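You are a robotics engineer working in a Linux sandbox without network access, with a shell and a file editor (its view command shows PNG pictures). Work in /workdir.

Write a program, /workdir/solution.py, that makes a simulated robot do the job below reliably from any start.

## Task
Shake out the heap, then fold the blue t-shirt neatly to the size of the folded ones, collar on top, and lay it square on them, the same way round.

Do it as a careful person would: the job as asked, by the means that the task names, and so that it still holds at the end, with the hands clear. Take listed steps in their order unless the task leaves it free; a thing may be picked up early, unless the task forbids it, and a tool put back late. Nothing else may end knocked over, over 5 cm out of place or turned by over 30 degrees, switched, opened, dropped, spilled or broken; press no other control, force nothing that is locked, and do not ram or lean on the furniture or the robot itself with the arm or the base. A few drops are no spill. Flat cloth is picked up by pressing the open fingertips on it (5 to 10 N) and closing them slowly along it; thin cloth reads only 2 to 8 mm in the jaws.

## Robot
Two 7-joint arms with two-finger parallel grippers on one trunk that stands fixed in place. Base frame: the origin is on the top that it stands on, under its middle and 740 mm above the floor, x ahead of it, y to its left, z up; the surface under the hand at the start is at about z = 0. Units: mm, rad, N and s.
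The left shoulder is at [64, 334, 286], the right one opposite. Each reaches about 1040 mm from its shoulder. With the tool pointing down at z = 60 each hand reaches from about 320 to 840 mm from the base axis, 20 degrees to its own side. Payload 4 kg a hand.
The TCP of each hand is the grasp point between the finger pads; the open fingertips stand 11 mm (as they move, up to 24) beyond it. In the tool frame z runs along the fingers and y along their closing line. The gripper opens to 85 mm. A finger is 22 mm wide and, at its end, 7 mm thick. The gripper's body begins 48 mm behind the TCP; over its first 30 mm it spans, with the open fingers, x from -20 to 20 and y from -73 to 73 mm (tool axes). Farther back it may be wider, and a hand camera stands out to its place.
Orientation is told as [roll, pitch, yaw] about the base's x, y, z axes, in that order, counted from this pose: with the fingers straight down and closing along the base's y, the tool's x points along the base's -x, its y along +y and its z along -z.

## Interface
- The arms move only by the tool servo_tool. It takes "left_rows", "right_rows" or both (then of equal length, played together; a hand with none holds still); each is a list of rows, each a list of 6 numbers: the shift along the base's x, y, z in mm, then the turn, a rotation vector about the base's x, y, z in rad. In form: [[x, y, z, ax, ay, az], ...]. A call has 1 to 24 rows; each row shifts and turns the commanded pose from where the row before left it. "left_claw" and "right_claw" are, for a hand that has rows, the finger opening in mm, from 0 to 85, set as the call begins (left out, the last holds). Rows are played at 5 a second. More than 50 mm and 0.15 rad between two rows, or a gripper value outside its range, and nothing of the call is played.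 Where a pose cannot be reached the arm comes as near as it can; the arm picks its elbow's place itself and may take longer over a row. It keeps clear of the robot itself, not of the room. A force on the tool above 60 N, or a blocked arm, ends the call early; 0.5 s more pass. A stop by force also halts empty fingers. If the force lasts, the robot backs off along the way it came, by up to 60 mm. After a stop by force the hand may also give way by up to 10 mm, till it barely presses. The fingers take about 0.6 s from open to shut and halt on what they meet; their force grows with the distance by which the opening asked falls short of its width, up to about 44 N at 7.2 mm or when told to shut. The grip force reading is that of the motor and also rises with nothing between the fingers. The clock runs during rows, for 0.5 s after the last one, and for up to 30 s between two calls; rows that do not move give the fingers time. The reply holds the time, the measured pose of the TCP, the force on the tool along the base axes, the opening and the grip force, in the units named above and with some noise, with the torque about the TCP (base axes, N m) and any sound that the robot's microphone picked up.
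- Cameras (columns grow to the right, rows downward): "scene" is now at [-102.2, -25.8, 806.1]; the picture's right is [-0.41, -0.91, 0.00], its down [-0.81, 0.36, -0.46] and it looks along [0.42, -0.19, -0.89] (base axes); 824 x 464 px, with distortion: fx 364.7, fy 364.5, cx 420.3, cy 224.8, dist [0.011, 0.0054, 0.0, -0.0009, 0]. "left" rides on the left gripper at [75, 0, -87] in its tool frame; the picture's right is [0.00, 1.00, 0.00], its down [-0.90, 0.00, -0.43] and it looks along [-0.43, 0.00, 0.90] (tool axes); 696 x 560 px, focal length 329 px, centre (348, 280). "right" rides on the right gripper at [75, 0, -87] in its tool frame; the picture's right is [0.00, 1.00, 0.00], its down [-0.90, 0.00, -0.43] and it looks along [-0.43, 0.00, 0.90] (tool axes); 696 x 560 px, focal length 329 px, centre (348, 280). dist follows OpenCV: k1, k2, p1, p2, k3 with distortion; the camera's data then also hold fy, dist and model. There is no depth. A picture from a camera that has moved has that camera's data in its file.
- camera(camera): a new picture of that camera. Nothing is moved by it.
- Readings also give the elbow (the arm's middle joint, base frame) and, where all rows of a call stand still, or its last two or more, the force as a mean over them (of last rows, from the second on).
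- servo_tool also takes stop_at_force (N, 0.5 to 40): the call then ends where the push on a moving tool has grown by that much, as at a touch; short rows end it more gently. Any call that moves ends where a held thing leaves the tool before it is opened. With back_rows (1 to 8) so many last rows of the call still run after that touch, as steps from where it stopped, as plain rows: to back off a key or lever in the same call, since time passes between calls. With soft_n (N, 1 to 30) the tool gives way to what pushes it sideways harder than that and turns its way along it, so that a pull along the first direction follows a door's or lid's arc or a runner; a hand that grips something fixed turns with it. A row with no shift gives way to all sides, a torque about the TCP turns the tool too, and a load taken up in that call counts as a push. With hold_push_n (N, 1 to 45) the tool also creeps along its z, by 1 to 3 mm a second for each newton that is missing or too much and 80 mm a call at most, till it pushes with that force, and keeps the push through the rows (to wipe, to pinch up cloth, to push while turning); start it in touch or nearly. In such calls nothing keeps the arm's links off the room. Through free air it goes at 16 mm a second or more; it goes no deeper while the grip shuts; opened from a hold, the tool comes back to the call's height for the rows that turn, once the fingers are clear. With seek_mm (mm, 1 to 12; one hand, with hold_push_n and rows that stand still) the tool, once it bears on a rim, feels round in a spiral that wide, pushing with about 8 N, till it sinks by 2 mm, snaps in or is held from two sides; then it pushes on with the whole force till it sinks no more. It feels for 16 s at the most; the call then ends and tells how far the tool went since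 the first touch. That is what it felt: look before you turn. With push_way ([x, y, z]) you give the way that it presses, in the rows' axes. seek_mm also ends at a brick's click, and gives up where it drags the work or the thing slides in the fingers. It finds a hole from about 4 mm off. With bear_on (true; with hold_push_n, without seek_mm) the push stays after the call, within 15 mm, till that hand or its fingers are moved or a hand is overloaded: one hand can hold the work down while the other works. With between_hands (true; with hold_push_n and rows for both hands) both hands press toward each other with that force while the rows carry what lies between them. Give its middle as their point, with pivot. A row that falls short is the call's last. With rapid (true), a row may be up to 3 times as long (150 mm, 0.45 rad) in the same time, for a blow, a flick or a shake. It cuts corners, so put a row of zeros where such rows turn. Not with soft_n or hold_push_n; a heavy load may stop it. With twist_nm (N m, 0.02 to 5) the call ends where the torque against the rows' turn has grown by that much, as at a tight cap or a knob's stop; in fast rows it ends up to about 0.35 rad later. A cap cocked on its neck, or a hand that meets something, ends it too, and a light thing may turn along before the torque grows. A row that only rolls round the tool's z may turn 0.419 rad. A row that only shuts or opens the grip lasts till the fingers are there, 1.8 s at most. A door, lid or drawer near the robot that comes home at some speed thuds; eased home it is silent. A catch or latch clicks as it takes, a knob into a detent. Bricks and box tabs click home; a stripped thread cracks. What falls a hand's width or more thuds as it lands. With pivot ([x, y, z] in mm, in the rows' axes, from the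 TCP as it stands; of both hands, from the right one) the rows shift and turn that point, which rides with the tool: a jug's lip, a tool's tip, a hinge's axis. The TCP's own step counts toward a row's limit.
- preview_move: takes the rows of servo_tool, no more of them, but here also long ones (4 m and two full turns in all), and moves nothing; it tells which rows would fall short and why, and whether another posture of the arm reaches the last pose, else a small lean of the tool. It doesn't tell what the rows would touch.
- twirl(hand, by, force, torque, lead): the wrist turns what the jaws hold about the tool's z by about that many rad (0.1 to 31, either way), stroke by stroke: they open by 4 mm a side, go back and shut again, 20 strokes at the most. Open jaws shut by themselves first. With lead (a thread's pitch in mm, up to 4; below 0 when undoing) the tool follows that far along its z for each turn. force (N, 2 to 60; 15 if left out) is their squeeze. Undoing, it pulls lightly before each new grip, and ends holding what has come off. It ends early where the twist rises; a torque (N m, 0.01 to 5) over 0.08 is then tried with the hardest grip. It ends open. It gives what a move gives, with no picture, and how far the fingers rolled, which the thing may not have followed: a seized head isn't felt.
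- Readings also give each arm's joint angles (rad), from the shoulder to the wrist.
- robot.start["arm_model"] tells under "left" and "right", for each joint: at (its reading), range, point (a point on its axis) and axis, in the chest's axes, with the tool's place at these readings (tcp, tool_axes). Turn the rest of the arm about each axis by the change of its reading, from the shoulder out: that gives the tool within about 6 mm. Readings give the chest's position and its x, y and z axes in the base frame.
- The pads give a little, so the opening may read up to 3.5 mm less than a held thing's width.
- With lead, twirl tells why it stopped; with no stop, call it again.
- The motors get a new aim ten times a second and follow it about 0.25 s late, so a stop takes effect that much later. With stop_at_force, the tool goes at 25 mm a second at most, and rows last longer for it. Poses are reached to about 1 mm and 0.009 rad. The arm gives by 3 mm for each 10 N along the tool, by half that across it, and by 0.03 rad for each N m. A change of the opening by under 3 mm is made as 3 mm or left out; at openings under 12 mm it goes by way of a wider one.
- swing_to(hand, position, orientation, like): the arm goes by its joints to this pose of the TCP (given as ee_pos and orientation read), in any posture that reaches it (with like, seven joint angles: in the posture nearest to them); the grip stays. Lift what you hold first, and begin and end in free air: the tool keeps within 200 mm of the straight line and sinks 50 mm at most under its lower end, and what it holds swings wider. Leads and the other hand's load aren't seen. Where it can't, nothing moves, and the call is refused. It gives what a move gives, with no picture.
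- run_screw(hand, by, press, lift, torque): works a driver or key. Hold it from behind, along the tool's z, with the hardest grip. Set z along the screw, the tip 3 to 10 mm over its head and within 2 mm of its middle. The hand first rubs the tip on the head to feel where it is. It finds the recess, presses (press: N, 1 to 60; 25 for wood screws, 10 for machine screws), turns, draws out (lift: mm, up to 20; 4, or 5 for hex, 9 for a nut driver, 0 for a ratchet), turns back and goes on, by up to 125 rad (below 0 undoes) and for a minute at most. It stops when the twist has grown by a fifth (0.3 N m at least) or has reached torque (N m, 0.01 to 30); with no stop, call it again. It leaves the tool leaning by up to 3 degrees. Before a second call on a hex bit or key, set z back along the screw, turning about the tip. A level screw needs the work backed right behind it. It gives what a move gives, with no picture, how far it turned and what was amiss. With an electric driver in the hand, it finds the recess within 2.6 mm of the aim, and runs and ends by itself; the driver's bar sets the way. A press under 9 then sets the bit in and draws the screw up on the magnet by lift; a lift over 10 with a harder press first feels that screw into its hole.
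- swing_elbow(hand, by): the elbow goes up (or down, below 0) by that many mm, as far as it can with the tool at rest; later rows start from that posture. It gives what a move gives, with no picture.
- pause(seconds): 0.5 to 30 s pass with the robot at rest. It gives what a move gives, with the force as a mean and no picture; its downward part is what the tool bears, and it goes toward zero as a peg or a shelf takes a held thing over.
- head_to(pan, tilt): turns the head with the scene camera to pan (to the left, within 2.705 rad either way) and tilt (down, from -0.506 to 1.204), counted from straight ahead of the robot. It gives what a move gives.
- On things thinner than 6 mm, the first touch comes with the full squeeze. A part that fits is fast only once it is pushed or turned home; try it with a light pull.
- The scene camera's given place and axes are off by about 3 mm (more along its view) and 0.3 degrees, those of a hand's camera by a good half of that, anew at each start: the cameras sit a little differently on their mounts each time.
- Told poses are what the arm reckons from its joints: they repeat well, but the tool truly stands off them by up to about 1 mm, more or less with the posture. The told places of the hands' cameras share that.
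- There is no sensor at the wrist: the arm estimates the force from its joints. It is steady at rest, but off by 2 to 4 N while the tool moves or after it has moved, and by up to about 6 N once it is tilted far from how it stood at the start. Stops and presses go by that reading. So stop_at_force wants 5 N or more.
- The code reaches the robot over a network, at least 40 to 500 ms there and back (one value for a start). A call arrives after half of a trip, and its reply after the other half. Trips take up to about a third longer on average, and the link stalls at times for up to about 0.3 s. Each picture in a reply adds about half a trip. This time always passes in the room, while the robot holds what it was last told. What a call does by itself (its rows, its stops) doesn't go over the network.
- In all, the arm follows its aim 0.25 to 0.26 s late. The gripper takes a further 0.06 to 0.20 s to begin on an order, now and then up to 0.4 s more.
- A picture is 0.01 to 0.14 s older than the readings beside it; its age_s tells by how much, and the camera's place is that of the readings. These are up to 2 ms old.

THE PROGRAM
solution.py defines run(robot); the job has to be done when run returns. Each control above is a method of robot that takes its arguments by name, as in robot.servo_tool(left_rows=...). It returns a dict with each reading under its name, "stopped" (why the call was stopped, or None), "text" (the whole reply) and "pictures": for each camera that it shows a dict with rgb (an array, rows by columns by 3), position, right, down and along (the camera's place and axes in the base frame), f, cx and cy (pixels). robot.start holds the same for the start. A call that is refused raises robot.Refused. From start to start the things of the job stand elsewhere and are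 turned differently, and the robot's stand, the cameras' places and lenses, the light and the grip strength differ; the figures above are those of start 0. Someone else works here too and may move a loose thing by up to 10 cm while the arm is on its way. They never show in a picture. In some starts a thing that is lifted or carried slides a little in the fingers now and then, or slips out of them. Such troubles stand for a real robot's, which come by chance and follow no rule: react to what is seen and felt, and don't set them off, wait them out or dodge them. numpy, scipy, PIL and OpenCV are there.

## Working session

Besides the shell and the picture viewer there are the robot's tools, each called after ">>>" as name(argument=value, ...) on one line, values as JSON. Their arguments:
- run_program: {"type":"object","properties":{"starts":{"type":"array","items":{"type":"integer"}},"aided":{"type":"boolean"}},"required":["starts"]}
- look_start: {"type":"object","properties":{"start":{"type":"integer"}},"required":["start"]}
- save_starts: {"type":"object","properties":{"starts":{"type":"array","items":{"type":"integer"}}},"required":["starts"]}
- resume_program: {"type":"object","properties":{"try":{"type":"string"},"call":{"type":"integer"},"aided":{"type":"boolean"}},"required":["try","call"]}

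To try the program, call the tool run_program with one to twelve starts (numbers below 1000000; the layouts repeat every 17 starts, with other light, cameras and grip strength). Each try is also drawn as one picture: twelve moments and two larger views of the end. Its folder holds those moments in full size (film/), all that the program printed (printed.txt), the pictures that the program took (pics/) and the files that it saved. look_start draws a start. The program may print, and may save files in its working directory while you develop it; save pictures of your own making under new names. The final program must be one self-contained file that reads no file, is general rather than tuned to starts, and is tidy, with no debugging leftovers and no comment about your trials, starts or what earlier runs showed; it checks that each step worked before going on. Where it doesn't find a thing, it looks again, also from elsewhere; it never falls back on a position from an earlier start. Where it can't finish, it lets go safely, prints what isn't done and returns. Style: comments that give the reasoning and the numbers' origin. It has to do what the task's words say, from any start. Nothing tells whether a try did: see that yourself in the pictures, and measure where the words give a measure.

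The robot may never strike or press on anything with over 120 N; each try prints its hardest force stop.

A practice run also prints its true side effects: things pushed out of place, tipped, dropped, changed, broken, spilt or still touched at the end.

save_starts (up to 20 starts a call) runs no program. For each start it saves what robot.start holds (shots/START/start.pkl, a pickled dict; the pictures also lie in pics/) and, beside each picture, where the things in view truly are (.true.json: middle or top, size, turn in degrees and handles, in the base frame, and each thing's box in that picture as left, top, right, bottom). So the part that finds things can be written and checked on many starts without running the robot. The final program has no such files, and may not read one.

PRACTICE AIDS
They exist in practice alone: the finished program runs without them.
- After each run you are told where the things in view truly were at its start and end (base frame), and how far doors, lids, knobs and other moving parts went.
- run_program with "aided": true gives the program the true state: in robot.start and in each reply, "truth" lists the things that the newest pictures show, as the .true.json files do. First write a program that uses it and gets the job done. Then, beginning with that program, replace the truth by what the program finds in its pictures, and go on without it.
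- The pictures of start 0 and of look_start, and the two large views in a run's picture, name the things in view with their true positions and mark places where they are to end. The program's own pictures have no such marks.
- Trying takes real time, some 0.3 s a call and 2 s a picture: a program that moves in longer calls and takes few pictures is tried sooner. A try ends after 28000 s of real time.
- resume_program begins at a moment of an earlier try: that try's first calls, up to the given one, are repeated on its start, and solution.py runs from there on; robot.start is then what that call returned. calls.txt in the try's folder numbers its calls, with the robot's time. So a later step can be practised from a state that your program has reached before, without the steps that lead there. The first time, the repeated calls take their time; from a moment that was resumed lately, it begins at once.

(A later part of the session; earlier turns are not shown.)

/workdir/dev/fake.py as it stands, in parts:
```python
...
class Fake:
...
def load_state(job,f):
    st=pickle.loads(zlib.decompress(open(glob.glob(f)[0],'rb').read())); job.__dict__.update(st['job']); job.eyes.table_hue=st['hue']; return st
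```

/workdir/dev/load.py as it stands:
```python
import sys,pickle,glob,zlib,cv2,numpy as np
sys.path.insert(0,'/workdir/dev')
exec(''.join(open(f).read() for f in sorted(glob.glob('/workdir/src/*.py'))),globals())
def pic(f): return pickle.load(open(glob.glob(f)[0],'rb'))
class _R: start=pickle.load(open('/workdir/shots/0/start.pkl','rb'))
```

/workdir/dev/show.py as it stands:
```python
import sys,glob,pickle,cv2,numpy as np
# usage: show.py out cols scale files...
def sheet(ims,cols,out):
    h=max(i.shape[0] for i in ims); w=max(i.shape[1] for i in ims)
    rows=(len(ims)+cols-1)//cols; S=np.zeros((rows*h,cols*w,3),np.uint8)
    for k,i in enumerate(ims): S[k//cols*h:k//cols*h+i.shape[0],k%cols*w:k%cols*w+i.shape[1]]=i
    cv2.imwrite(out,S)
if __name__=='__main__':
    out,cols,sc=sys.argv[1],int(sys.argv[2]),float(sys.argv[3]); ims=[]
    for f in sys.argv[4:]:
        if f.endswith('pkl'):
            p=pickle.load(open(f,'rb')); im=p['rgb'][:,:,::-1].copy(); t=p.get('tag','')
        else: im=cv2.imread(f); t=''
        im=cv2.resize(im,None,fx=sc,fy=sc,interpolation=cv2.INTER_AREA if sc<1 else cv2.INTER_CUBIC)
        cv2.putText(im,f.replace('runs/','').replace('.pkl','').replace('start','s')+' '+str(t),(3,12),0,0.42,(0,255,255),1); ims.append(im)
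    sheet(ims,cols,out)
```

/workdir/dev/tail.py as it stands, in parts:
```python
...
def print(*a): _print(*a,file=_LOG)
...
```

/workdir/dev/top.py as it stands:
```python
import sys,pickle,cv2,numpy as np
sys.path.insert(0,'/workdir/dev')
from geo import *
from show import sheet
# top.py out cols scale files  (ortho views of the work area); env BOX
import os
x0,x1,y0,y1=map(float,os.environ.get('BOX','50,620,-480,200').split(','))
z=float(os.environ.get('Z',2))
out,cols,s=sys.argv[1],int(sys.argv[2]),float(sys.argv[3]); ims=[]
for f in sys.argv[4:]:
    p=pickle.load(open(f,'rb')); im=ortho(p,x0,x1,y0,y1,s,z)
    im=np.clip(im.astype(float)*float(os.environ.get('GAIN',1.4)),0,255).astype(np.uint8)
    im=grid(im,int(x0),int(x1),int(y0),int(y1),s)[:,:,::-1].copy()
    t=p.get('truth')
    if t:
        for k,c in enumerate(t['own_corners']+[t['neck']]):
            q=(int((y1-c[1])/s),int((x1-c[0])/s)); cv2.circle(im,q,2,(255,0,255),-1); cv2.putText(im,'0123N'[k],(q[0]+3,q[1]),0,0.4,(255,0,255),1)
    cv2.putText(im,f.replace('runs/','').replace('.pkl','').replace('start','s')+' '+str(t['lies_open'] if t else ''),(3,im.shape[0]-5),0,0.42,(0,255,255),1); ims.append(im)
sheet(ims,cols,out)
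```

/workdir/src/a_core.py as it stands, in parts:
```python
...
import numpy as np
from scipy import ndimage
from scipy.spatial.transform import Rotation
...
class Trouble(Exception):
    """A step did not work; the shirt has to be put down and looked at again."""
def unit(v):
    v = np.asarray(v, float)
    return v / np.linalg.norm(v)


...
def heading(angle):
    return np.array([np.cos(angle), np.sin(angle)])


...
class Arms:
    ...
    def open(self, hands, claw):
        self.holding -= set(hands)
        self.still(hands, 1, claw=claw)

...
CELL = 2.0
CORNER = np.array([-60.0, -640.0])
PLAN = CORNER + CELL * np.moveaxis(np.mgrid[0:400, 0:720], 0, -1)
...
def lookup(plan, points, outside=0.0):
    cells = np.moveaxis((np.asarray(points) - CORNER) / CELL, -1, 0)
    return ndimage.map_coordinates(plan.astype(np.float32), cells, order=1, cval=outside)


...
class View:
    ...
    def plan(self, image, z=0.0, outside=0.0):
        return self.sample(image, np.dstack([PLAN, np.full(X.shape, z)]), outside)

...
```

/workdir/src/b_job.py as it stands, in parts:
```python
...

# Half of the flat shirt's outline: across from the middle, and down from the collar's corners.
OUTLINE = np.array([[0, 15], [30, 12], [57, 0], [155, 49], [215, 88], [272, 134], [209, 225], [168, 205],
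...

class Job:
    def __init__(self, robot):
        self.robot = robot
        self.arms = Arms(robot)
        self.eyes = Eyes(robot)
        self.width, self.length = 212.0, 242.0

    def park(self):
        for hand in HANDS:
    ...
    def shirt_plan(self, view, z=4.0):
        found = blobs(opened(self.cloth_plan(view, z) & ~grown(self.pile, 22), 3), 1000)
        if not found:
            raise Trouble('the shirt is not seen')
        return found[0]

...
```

```bash
cd /workdir; cut -c1-200 runs/020_start6/log.txt | head -50; ls runs/020_start6 runs/021_start12; python3 dev/show.py /tmp/a.png 3 0.75 runs/020_start6/p*scene.pkl runs/021_start12/p*scene.pkl
```

```text
resumed 224.6 129 6 224.7
== lay_open @129 []
#130 servo_tool t 231.2 real 970 {} 24 
      l [449.1, -73.5, 232.9] F [-1.1, -0.7, -1.0] op 2.7 28.9 [-1.8, -0.6, -2.0, 1.7, -1.1, 1.0, 1.8]
      r [377.1, -439.9, 209.7] F [0.4, 2.4, 1.3] op 3.1 7.6 [-1.1, 0.3, -0.5, 2.0, -0.4, 1.0, 2.5]
#131 servo_tool t 233.2 real 985 {} 7 
      l [682.8, -77.6, 34.1] F [-1.6, -1.2, 0.2] op 2.7 29.3 [-2.3, -1.2, -2.2, 1.2, -1.4, 1.0, 1.9]
      r [583.5, -437.0, 34.5] F [0.6, 3.1, 0.4] op 3.1 8.0 [-0.7, 0.9, -0.4, 1.7, -0.3, 0.5, 2.3]
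== fold_far_side @131 [<<run_path>.Axes object at 0x7f663d14a120>]
no state Can't pickle <class '<run_path>.Axes'>: import of module '<run_path>' failed
#132 head_to t 234.5 real 995 {'pan': -0.2, 'tilt': 1.05} 0 
#133 camera t None real 997 {'camera': 'scene'} 0 
      truth [[604.0, -438.0, 5.0], [331.0, -451.0, 2.0], [251.0, -160.0, 1.0], [690.0, -73.0, 7.0]] [470.0, -16.0, 2.0] 0.78 33.0
axes [479.2 -12.9] 5.0 0.8333333333333334
#134 servo_tool t 237.2 real 1015 {} 8 
      l [506.4, -94.8, 34.1] F [0.8, -1.8, 4.7] op 3.1 28.7 [-2.3, -1.2, -2.3, 1.2, -1.3, 1.5, 1.6]
      r [654.1, -430.8, 33.4] F [-1.3, 1.7, 0.0] op 3.1 7.6 [-0.4, 1.3, -0.2, 0.6, -0.1, 1.6, 1.8]
#135 camera t None real 1017 {'camera': 'scene'} 0 
      truth [[649.0, -432.0, -2.0], [362.0, -463.0, -19.0], [252.0, -161.0, 1.0], [498.0, -91.0, 8.0]] [464.0, -15.0, 2.0] 0.69 30.0
#136 servo_tool t 239.3 real 1028 {'left_claw': 28, 'right_claw': 28} 1 
      l [505.3, -93.9, 34.5] F [-0.94, -1.46, 4.65] op 28.1 0.0 [-2.3, -1.2, -2.3, 1.2, -1.3, 1.5, 1.6]
      r [654.2, -431.0, 34.0] F [-0.8, 0.48, -0.2] op 28.5 0.1 [-0.4, 1.3, -0.2, 0.6, -0.1, 1.6, 1.8]
#137 servo_tool t 241.5 real 1042 {} 4 
      l [504.3, -95.3, 152.1] F [-0.8, 1.1, 1.6] op 28.1 0.1 [-2.3, -1.0, -2.2, 1.1, -1.2, 1.6, 1.5]
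      r [653.1, -430.7, 153.5] F [-0.8, 0.4, 1.1] op 28.5 0.1 [-0.4, 1.1, -0.2, 0.6, -0.2, 1.8, 1.8]
== fold_near_side @137 [<<run_path>.Axes object at 0x7f663cccac10>]
no state Can't pickle <class '<run_path>.Axes'>: import of module '<run_path>' failed
#138 camera t None real 1043 {'camera': 'scene'} 0 
      truth [[586.0, -424.0, -135.0], [370.0, -461.0, -25.0], [252.0, -162.0, 1.0], [489.0, -85.0, 17.0]] [468.0, -15.0, 2.0] 0.63 28.0
near {'left': array([ 251.3, -161.3]), 'right': array([ 360.7, -411.3])} [array([-239.9,  128. ]), array([-152.8,  386.6])]
#139 servo_tool t 244.7 real 1049 {'left_claw': 32, 'right_claw': 32} 7 
      l [251.0, -161.7, 127.5] F [-2.4, 0.4, 1.6] op 32.0 0.0 [-1.4, -0.8, -2.0, 1.7, -1.1, 1.0, 1.3]
      r [361.0, -411.1, 130.1] F [-0.8, -0.1, 2.4] op 32.4 0.1 [-0.9, 0.5, -0.3, 2.0, -0.3, 0.9, 2.4]
#140 servo_tool t 246.3 real 1052 {'left_claw': 32, 'right_claw': 32} 5 
      l [252.0, -162.8, 27.9] F [-1.2, 1.3, 8.1] op 32.4 0.5 [-1.5, -1.0, -2.2, 1.8, -1.3, 0.9, 1.5]
      r [361.0, -411.7, 27.6] F [0.1, 0.4, 5.6] op 32.4 0.1 [-0.9, 0.8, -0.3, 2.1, -0.3, 0.7, 2.5]
#141 servo_tool t 247.5 real 1059 {'hold_push_n': 6} 3 
      l [251.6, -162.5, 28.2] F [-1.42, 0.79, 7.2] op 32.4 0.2 [-1.5, -1.0, -2.2, 1.8, -1.3, 0.9, 1.5]
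      r [361.2, -411.6, 27.5] F [0.04, 0.43, 7.32] op 32.4 0.2 [-0.9, 0.8, -0.3, 2.1, -0.3, 0.7, 2.5]
#142 servo_tool t 249.1 real 1067 {'hold_push_n': 6, 'left_claw': 0, 'right_claw': 0} 3 
      l [252.7, -162.0, 29.4] F [-0.45, 0.42, 6.89] op 2.7 28.3 [-1.5, -1.0, -2.2, 1.8, -1.3, 0.9, 1.5]
      r [360.9, -412.6, 28.2] F [1.93, 0.44, 7.25] op 2.7 28.9 [-0.9, 0.8, -0.3, 2.1, -0.3, 0.7, 2.5]
#143 servo_tool t 252.4 real 1088 {} 10 
      l [509.3, -140.0, 35.5] F [1.0, 0.0, 1.2] op 2.7 29.0 [-1.9, -1.1, -2.2, 1.6, -1.6, 0.9, 2.0]
      r [447.1, -405.3, 35.0] F [-0.3, 1.4, 0.5] op 2.3 29.1 [-0.9, 0.8, -0.5, 2.1, -0.4, 0.4, 2.6]
#144 camera t None real 1089 {'camera': 'scene'} 0 
      truth [[548.0, -473.0, -234.0], [415.0, -438.0, -1.0], [507.0, -147.0, 4.0], [558.0, -347.0, -417.0]] [567.0, -132.0, -222.0] 0.2 27.0
#145 servo_tool t 253.6 real 1098 {'left_claw': 28, 'right_claw': 28} 1 
      l [509.4, -139.9, 35.4] F [0.82, 0.05, 1.15] op 28.1 0.1 [-1.9, -1.1, -2.2, 1.6, -1.6, 0.9, 2.0]
      r [447.1, -405.4, 35.0] F [-0.5, 1.45, 0.4] op 27.7 0.0 [-0.9, 0.8, -0.5, 2.1, -0.4, 0.4, 2.6]
runs/020_start6:
calls.txt
film
film.png
log.txt
p133_scene.pkl
p135_scene.pkl
p138_scene.pkl
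p144_scene.pkl
p149_scene.pkl
pics
printed.txt
s129_lay_open.st
s131_fold_far_side.st
s137_fold_near_side.st
s149_end.st
solution.py

runs/021_start12:
calls.txt
film
film.png
log.txt
p088_scene.pkl
p090_scene.pkl
p093_scene.pkl
pics
printed.txt
s084_lay_open.st
s086_fold_far_side.st
s092_fold_near_side.st
s093_end.st
solution.py
```

View /tmp/a.png

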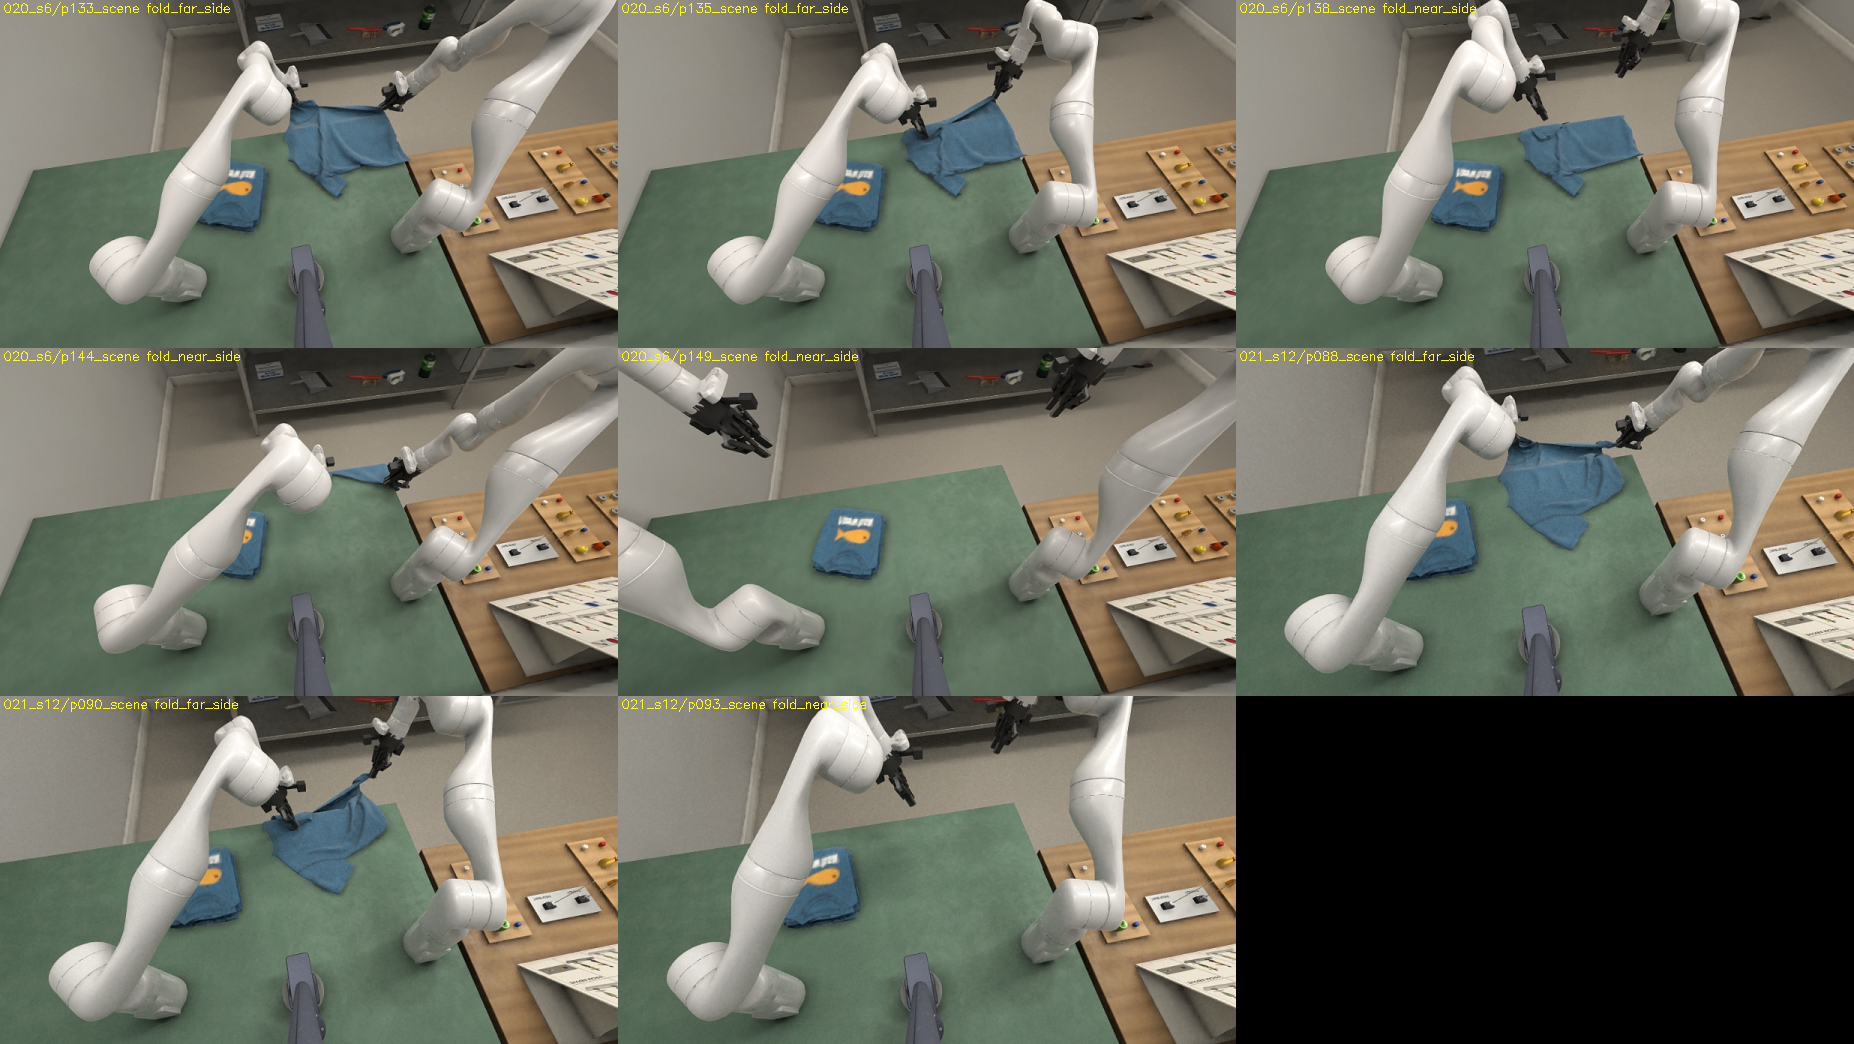

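```bash
cd /workdir; BOX=100,740,-520,160 python3 dev/top.py /tmp/b.png 3 1.1 runs/020_start6/p133_scene.pkl runs/020_start6/p138_scene.pkl runs/021_start12/p088_scene.pkl; grep -E "axes|truth" runs/021_start12/log.txt
```

```text
      truth [[597.0, -409.0, 6.0], [487.0, -304.0, 3.0], [239.0, -127.0, 1.0], [692.0, -33.0, -3.0]] [480.0, 24.0, 2.0] 0.7 30.0
axes [480.5  29.2] 7.083333333333333 0.9761904761904762
      truth [[678.0, -396.0, 3.0], [509.0, -306.0, 3.0], [248.0, -138.0, 2.0], [504.0, -61.0, 2.0]] [478.0, 23.0, 2.0] 0.58 29.0
      truth [[545.0, -335.0, -739.0], [565.0, -365.0, -634.0], [682.0, -132.0, -466.0], [502.0, 9.0, -738.0]] [533.0, 17.0, -552.0] 0.29 -418.0
```

View /tmp/b.png

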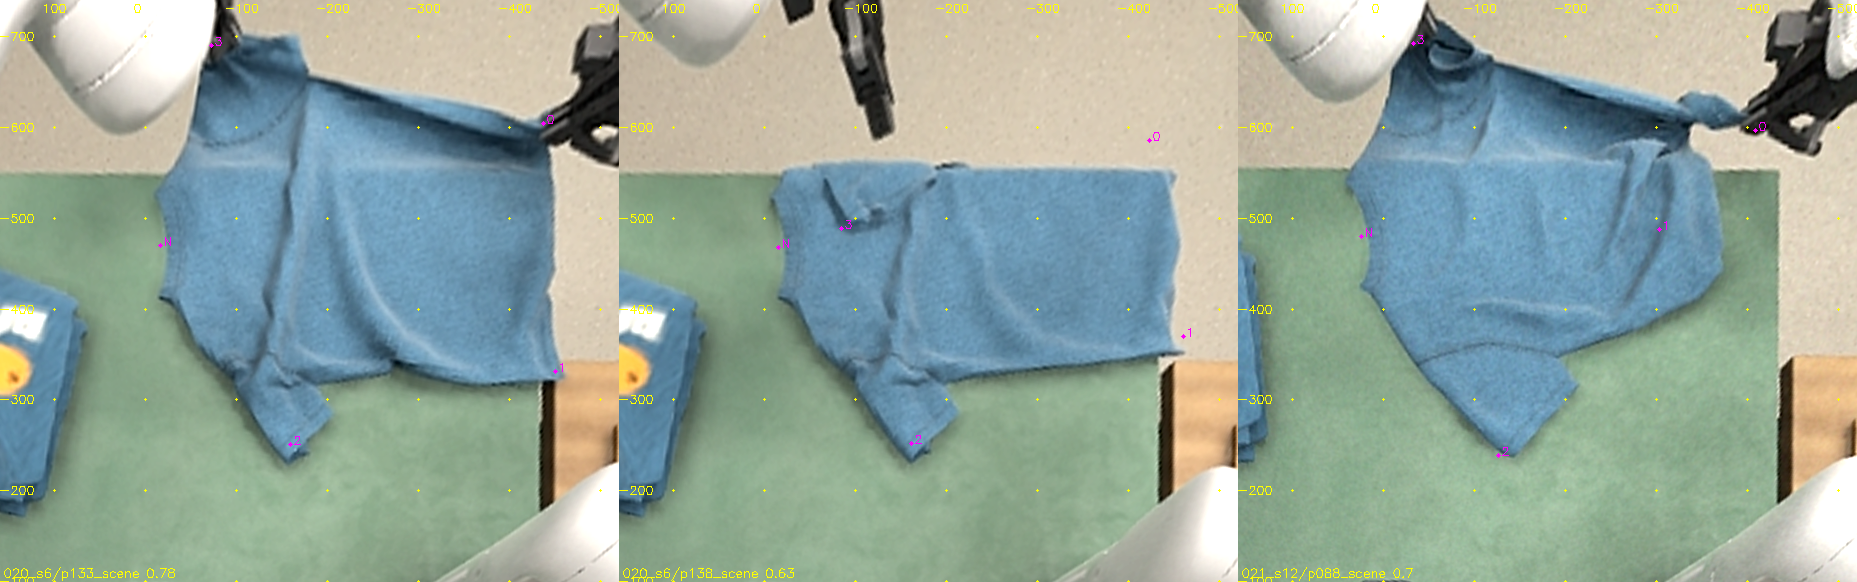

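```bash
cd /workdir && cp -r src dev/src_v1 && cat > src/b_shape.py <<'E'
# Half of the flat shirt's outline: across from the middle, and down from the collar's corners.
OUTLINE = np.array([[0, 15], [30, 12], [57, 0], [155, 49], [215, 88], [272, 134], [209, 225], [168, 205],
                    [163, 478], [0, 478]], float)
LENGTH = OUTLINE[-1, 1]
SLEEVE_GRIP = np.array([196.0, 92.0])
HEM_GRIP = np.array([155.0, 470.0])


def box_of(mask):
    (x, y), (a, b), angle = cv2.minAreaRect(PLAN[mask].astype(np.float32))
    return np.array([x, y]), np.array([a, b]), np.radians(angle)


def area(mask):
    return mask.sum() * CELL ** 2


def depth_in(mask):
    """Signed distance from the mask's edge in mm, above zero inside."""
    inside, outside = ndimage.distance_transform_edt(mask), ndimage.distance_transform_edt(~mask)
    return CELL * np.where(mask, inside - 0.5, 0.5 - outside)


def corner(mask, way, inset):
    """A point on the mask, inset from its edge, as far as it gets in the direction way."""
    points = PLAN[depth_in(mask) >= inset]
    if not len(points):
        raise Trouble('no cloth where a corner should be')
    reach = points @ unit(way)
    return points[reach > reach.max() - 2].mean(0)


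class Axes:
    """A shirt's own frame on the table: u across it, v from the collar to the hem."""

    def __init__(self, origin, angle):
        self.origin, self.angle = np.asarray(origin, float), angle
        self.u, self.v = heading(angle), heading(angle - np.pi / 2)

    def out(self, points):
        return self.origin + np.asarray(points, float) @ np.array([self.u, self.v])

    def into(self, points):
        return (np.asarray(points, float) - self.origin) @ np.array([self.u, self.v]).T


def along_line(corners, step=6.0):
    parts = [np.linspace(a, b, max(2, int(np.linalg.norm(b - a) / step)), endpoint=False)
             for a, b in zip(corners[:-1], corners[1:])]
    return np.concatenate(parts)


def top_edge(side):
    """The outline from one shoulder over the collar and round the sleeve on that side (1 or -1) of u."""
    return np.concatenate([[[-105, 24]], OUTLINE[2:0:-1] * [-1, 1], OUTLINE[:7]]) * [side, 1]


def fit_edge(mask, corners, angles):
    """Lays a piece of the outline along the mask's edge. Gives its frame and the share of it that fits."""
    depth = depth_in(mask)
    points = along_line(corners)
    inner = points + 12 * (np.array([0, 150]) - points) / np.linalg.norm([0, 150] - points, axis=1, keepdims=True)
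    necks = PLAN[::2, ::2][np.abs(depth[::2, ::2]) < 5]
    found = []
    for angle in angles:
        turned = Axes([0, 0], angle)
        origins = necks - turned.out(OUTLINE[0])
        miss = np.minimum(np.abs(lookup(depth, origins[:, None] + turned.out(points), -99)), 15).mean(1)
        miss += 15 * (lookup(depth, origins[:, None] + turned.out(inner), -99) < 0).mean(1)
        found.append((miss.min(), *origins[miss.argmin()], angle))

    def misses(pose):
        return lookup(depth, Axes(pose[:2], pose[2] / 100).out(points), -99)
    _, x, y, angle = min(found)
    pose = optimize.least_squares(misses, [x, y, 100 * angle], loss='cauchy', f_scale=3, diff_step=1e-3).x
    return Axes(pose[:2], pose[2] / 100), np.mean(np.abs(misses(pose)) < 6)


E
sed -i 's/^from scipy import ndimage/from scipy import ndimage, optimize/' src/a_core.py
python3 - <<'E'
s=open('/workdir/src/b_job.py').read()
a=s.index("# Half of the flat"); b=s.index("class Job:")
open('/workdir/src/c_job.py','w').write(s[:a]+"\n"+s[b:])
E
rm src/b_job.py
cat > /tmp/t.py <<'E'
exec(open('/workdir/dev/fake.py').read())
import time
from show import sheet
ims=[]
for d,p,st in (('019_start0','p069','s067'),('019_start1','p066','s064'),('019_start5','p066','s064'),('019_start5','p096','s094'),('019_start6','p081','s079'),('019_start6','p111','s109'),('019_start12','p066','s064'),('020_start6','p133','s129'),('021_start12','p088','s084')):
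    job=Job(Fake()); load_state(job,f'/workdir/runs/{d}/{st}*'); v=View(pic(f'/workdir/runs/{d}/{p}*'),job.eyes.table_hue['scene'])
    m=job.shirt_plan(v); t=time.time()
    if d<'020': fits=[(*fit_edge(m,top_edge(s),np.radians(90+s*np.arange(-10,80,4))),s) for s in(1,-1)]
    else: fits=[(*fit_edge(m,top_edge(-1),np.radians(np.arange(-20,21,4))),-1)]
    print(d,p,[(f[0].origin.round(),round(np.degrees(f[0].angle)),round(f[1],2),f[2]) for f in fits],round(time.time()-t,2),area(m))
    ax,_,s=max(fits,key=lambda f:f[1])
    im=np.dstack([v.plan(v.picture['rgb'][...,k],4) for k in(2,1,0)]).clip(0,255).astype(np.uint8).copy()
    for q in ax.out(along_line(top_edge(s))): cv2.circle(im,tuple(((q-CORNER)/CELL).round().astype(int)[::-1].tolist()),1,(0,0,255),-1)
    cv2.circle(im,tuple(((ax.out(SLEEVE_GRIP*[s,1])-CORNER)/CELL).round().astype(int)[::-1].tolist()),3,(0,255,255),-1)
    ims.append(cv2.resize(im[380:60:-1,480:50:-1],None,fx=1.3,fy=1.3))
sheet(ims,3,'/tmp/a.png')
E
python3 /tmp/t.py
```

```text
019_start0 p069 [(array([ 338., -373.]), 140, np.float64(1.0), 1), (array([ 226., -193.]), 103, np.float64(0.6), -1)] 0.26 106432.0
019_start1 p066 [(array([ 386., -284.]), 125, np.float64(0.48), 1), (array([415.,  63.]), 43, np.float64(0.46), -1)] 0.23 55304.0
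019_start5 p066 [(array([ 444., -387.]), 156, np.float64(0.8), 1), (array([377., -25.]), 51, np.float64(0.32), -1)] 0.26 76748.0
019_start5 p096 [(array([ 346., -228.]), 131, np.float64(0.34), 1), (array([329., 101.]), 43, np.float64(0.84), -1)] 0.25 98280.0
019_start6 p081 [(array([ 256., -431.]), 131, np.float64(0.88), 1), (array([ 172., -226.]), 94, np.float64(0.64), -1)] 0.24 102868.0
019_start6 p111 [(array([ 376., -365.]), 138, np.float64(0.39), 1), (array([266.,  13.]), 49, np.float64(0.78), -1)] 0.25 89172.0
019_start12 p066 [(array([ 379., -297.]), 140, np.float64(0.29), 1), (array([351.,  67.]), 38, np.float64(0.99), -1)] 0.25 98472.0
020_start6 p133 [(array([588., -33.]), -18, np.float64(0.59), -1)] 0.07 135932.0
021_start12 p088 [(array([486.,  33.]), 8, np.float64(0.89), -1)] 0.08 120736.0
```

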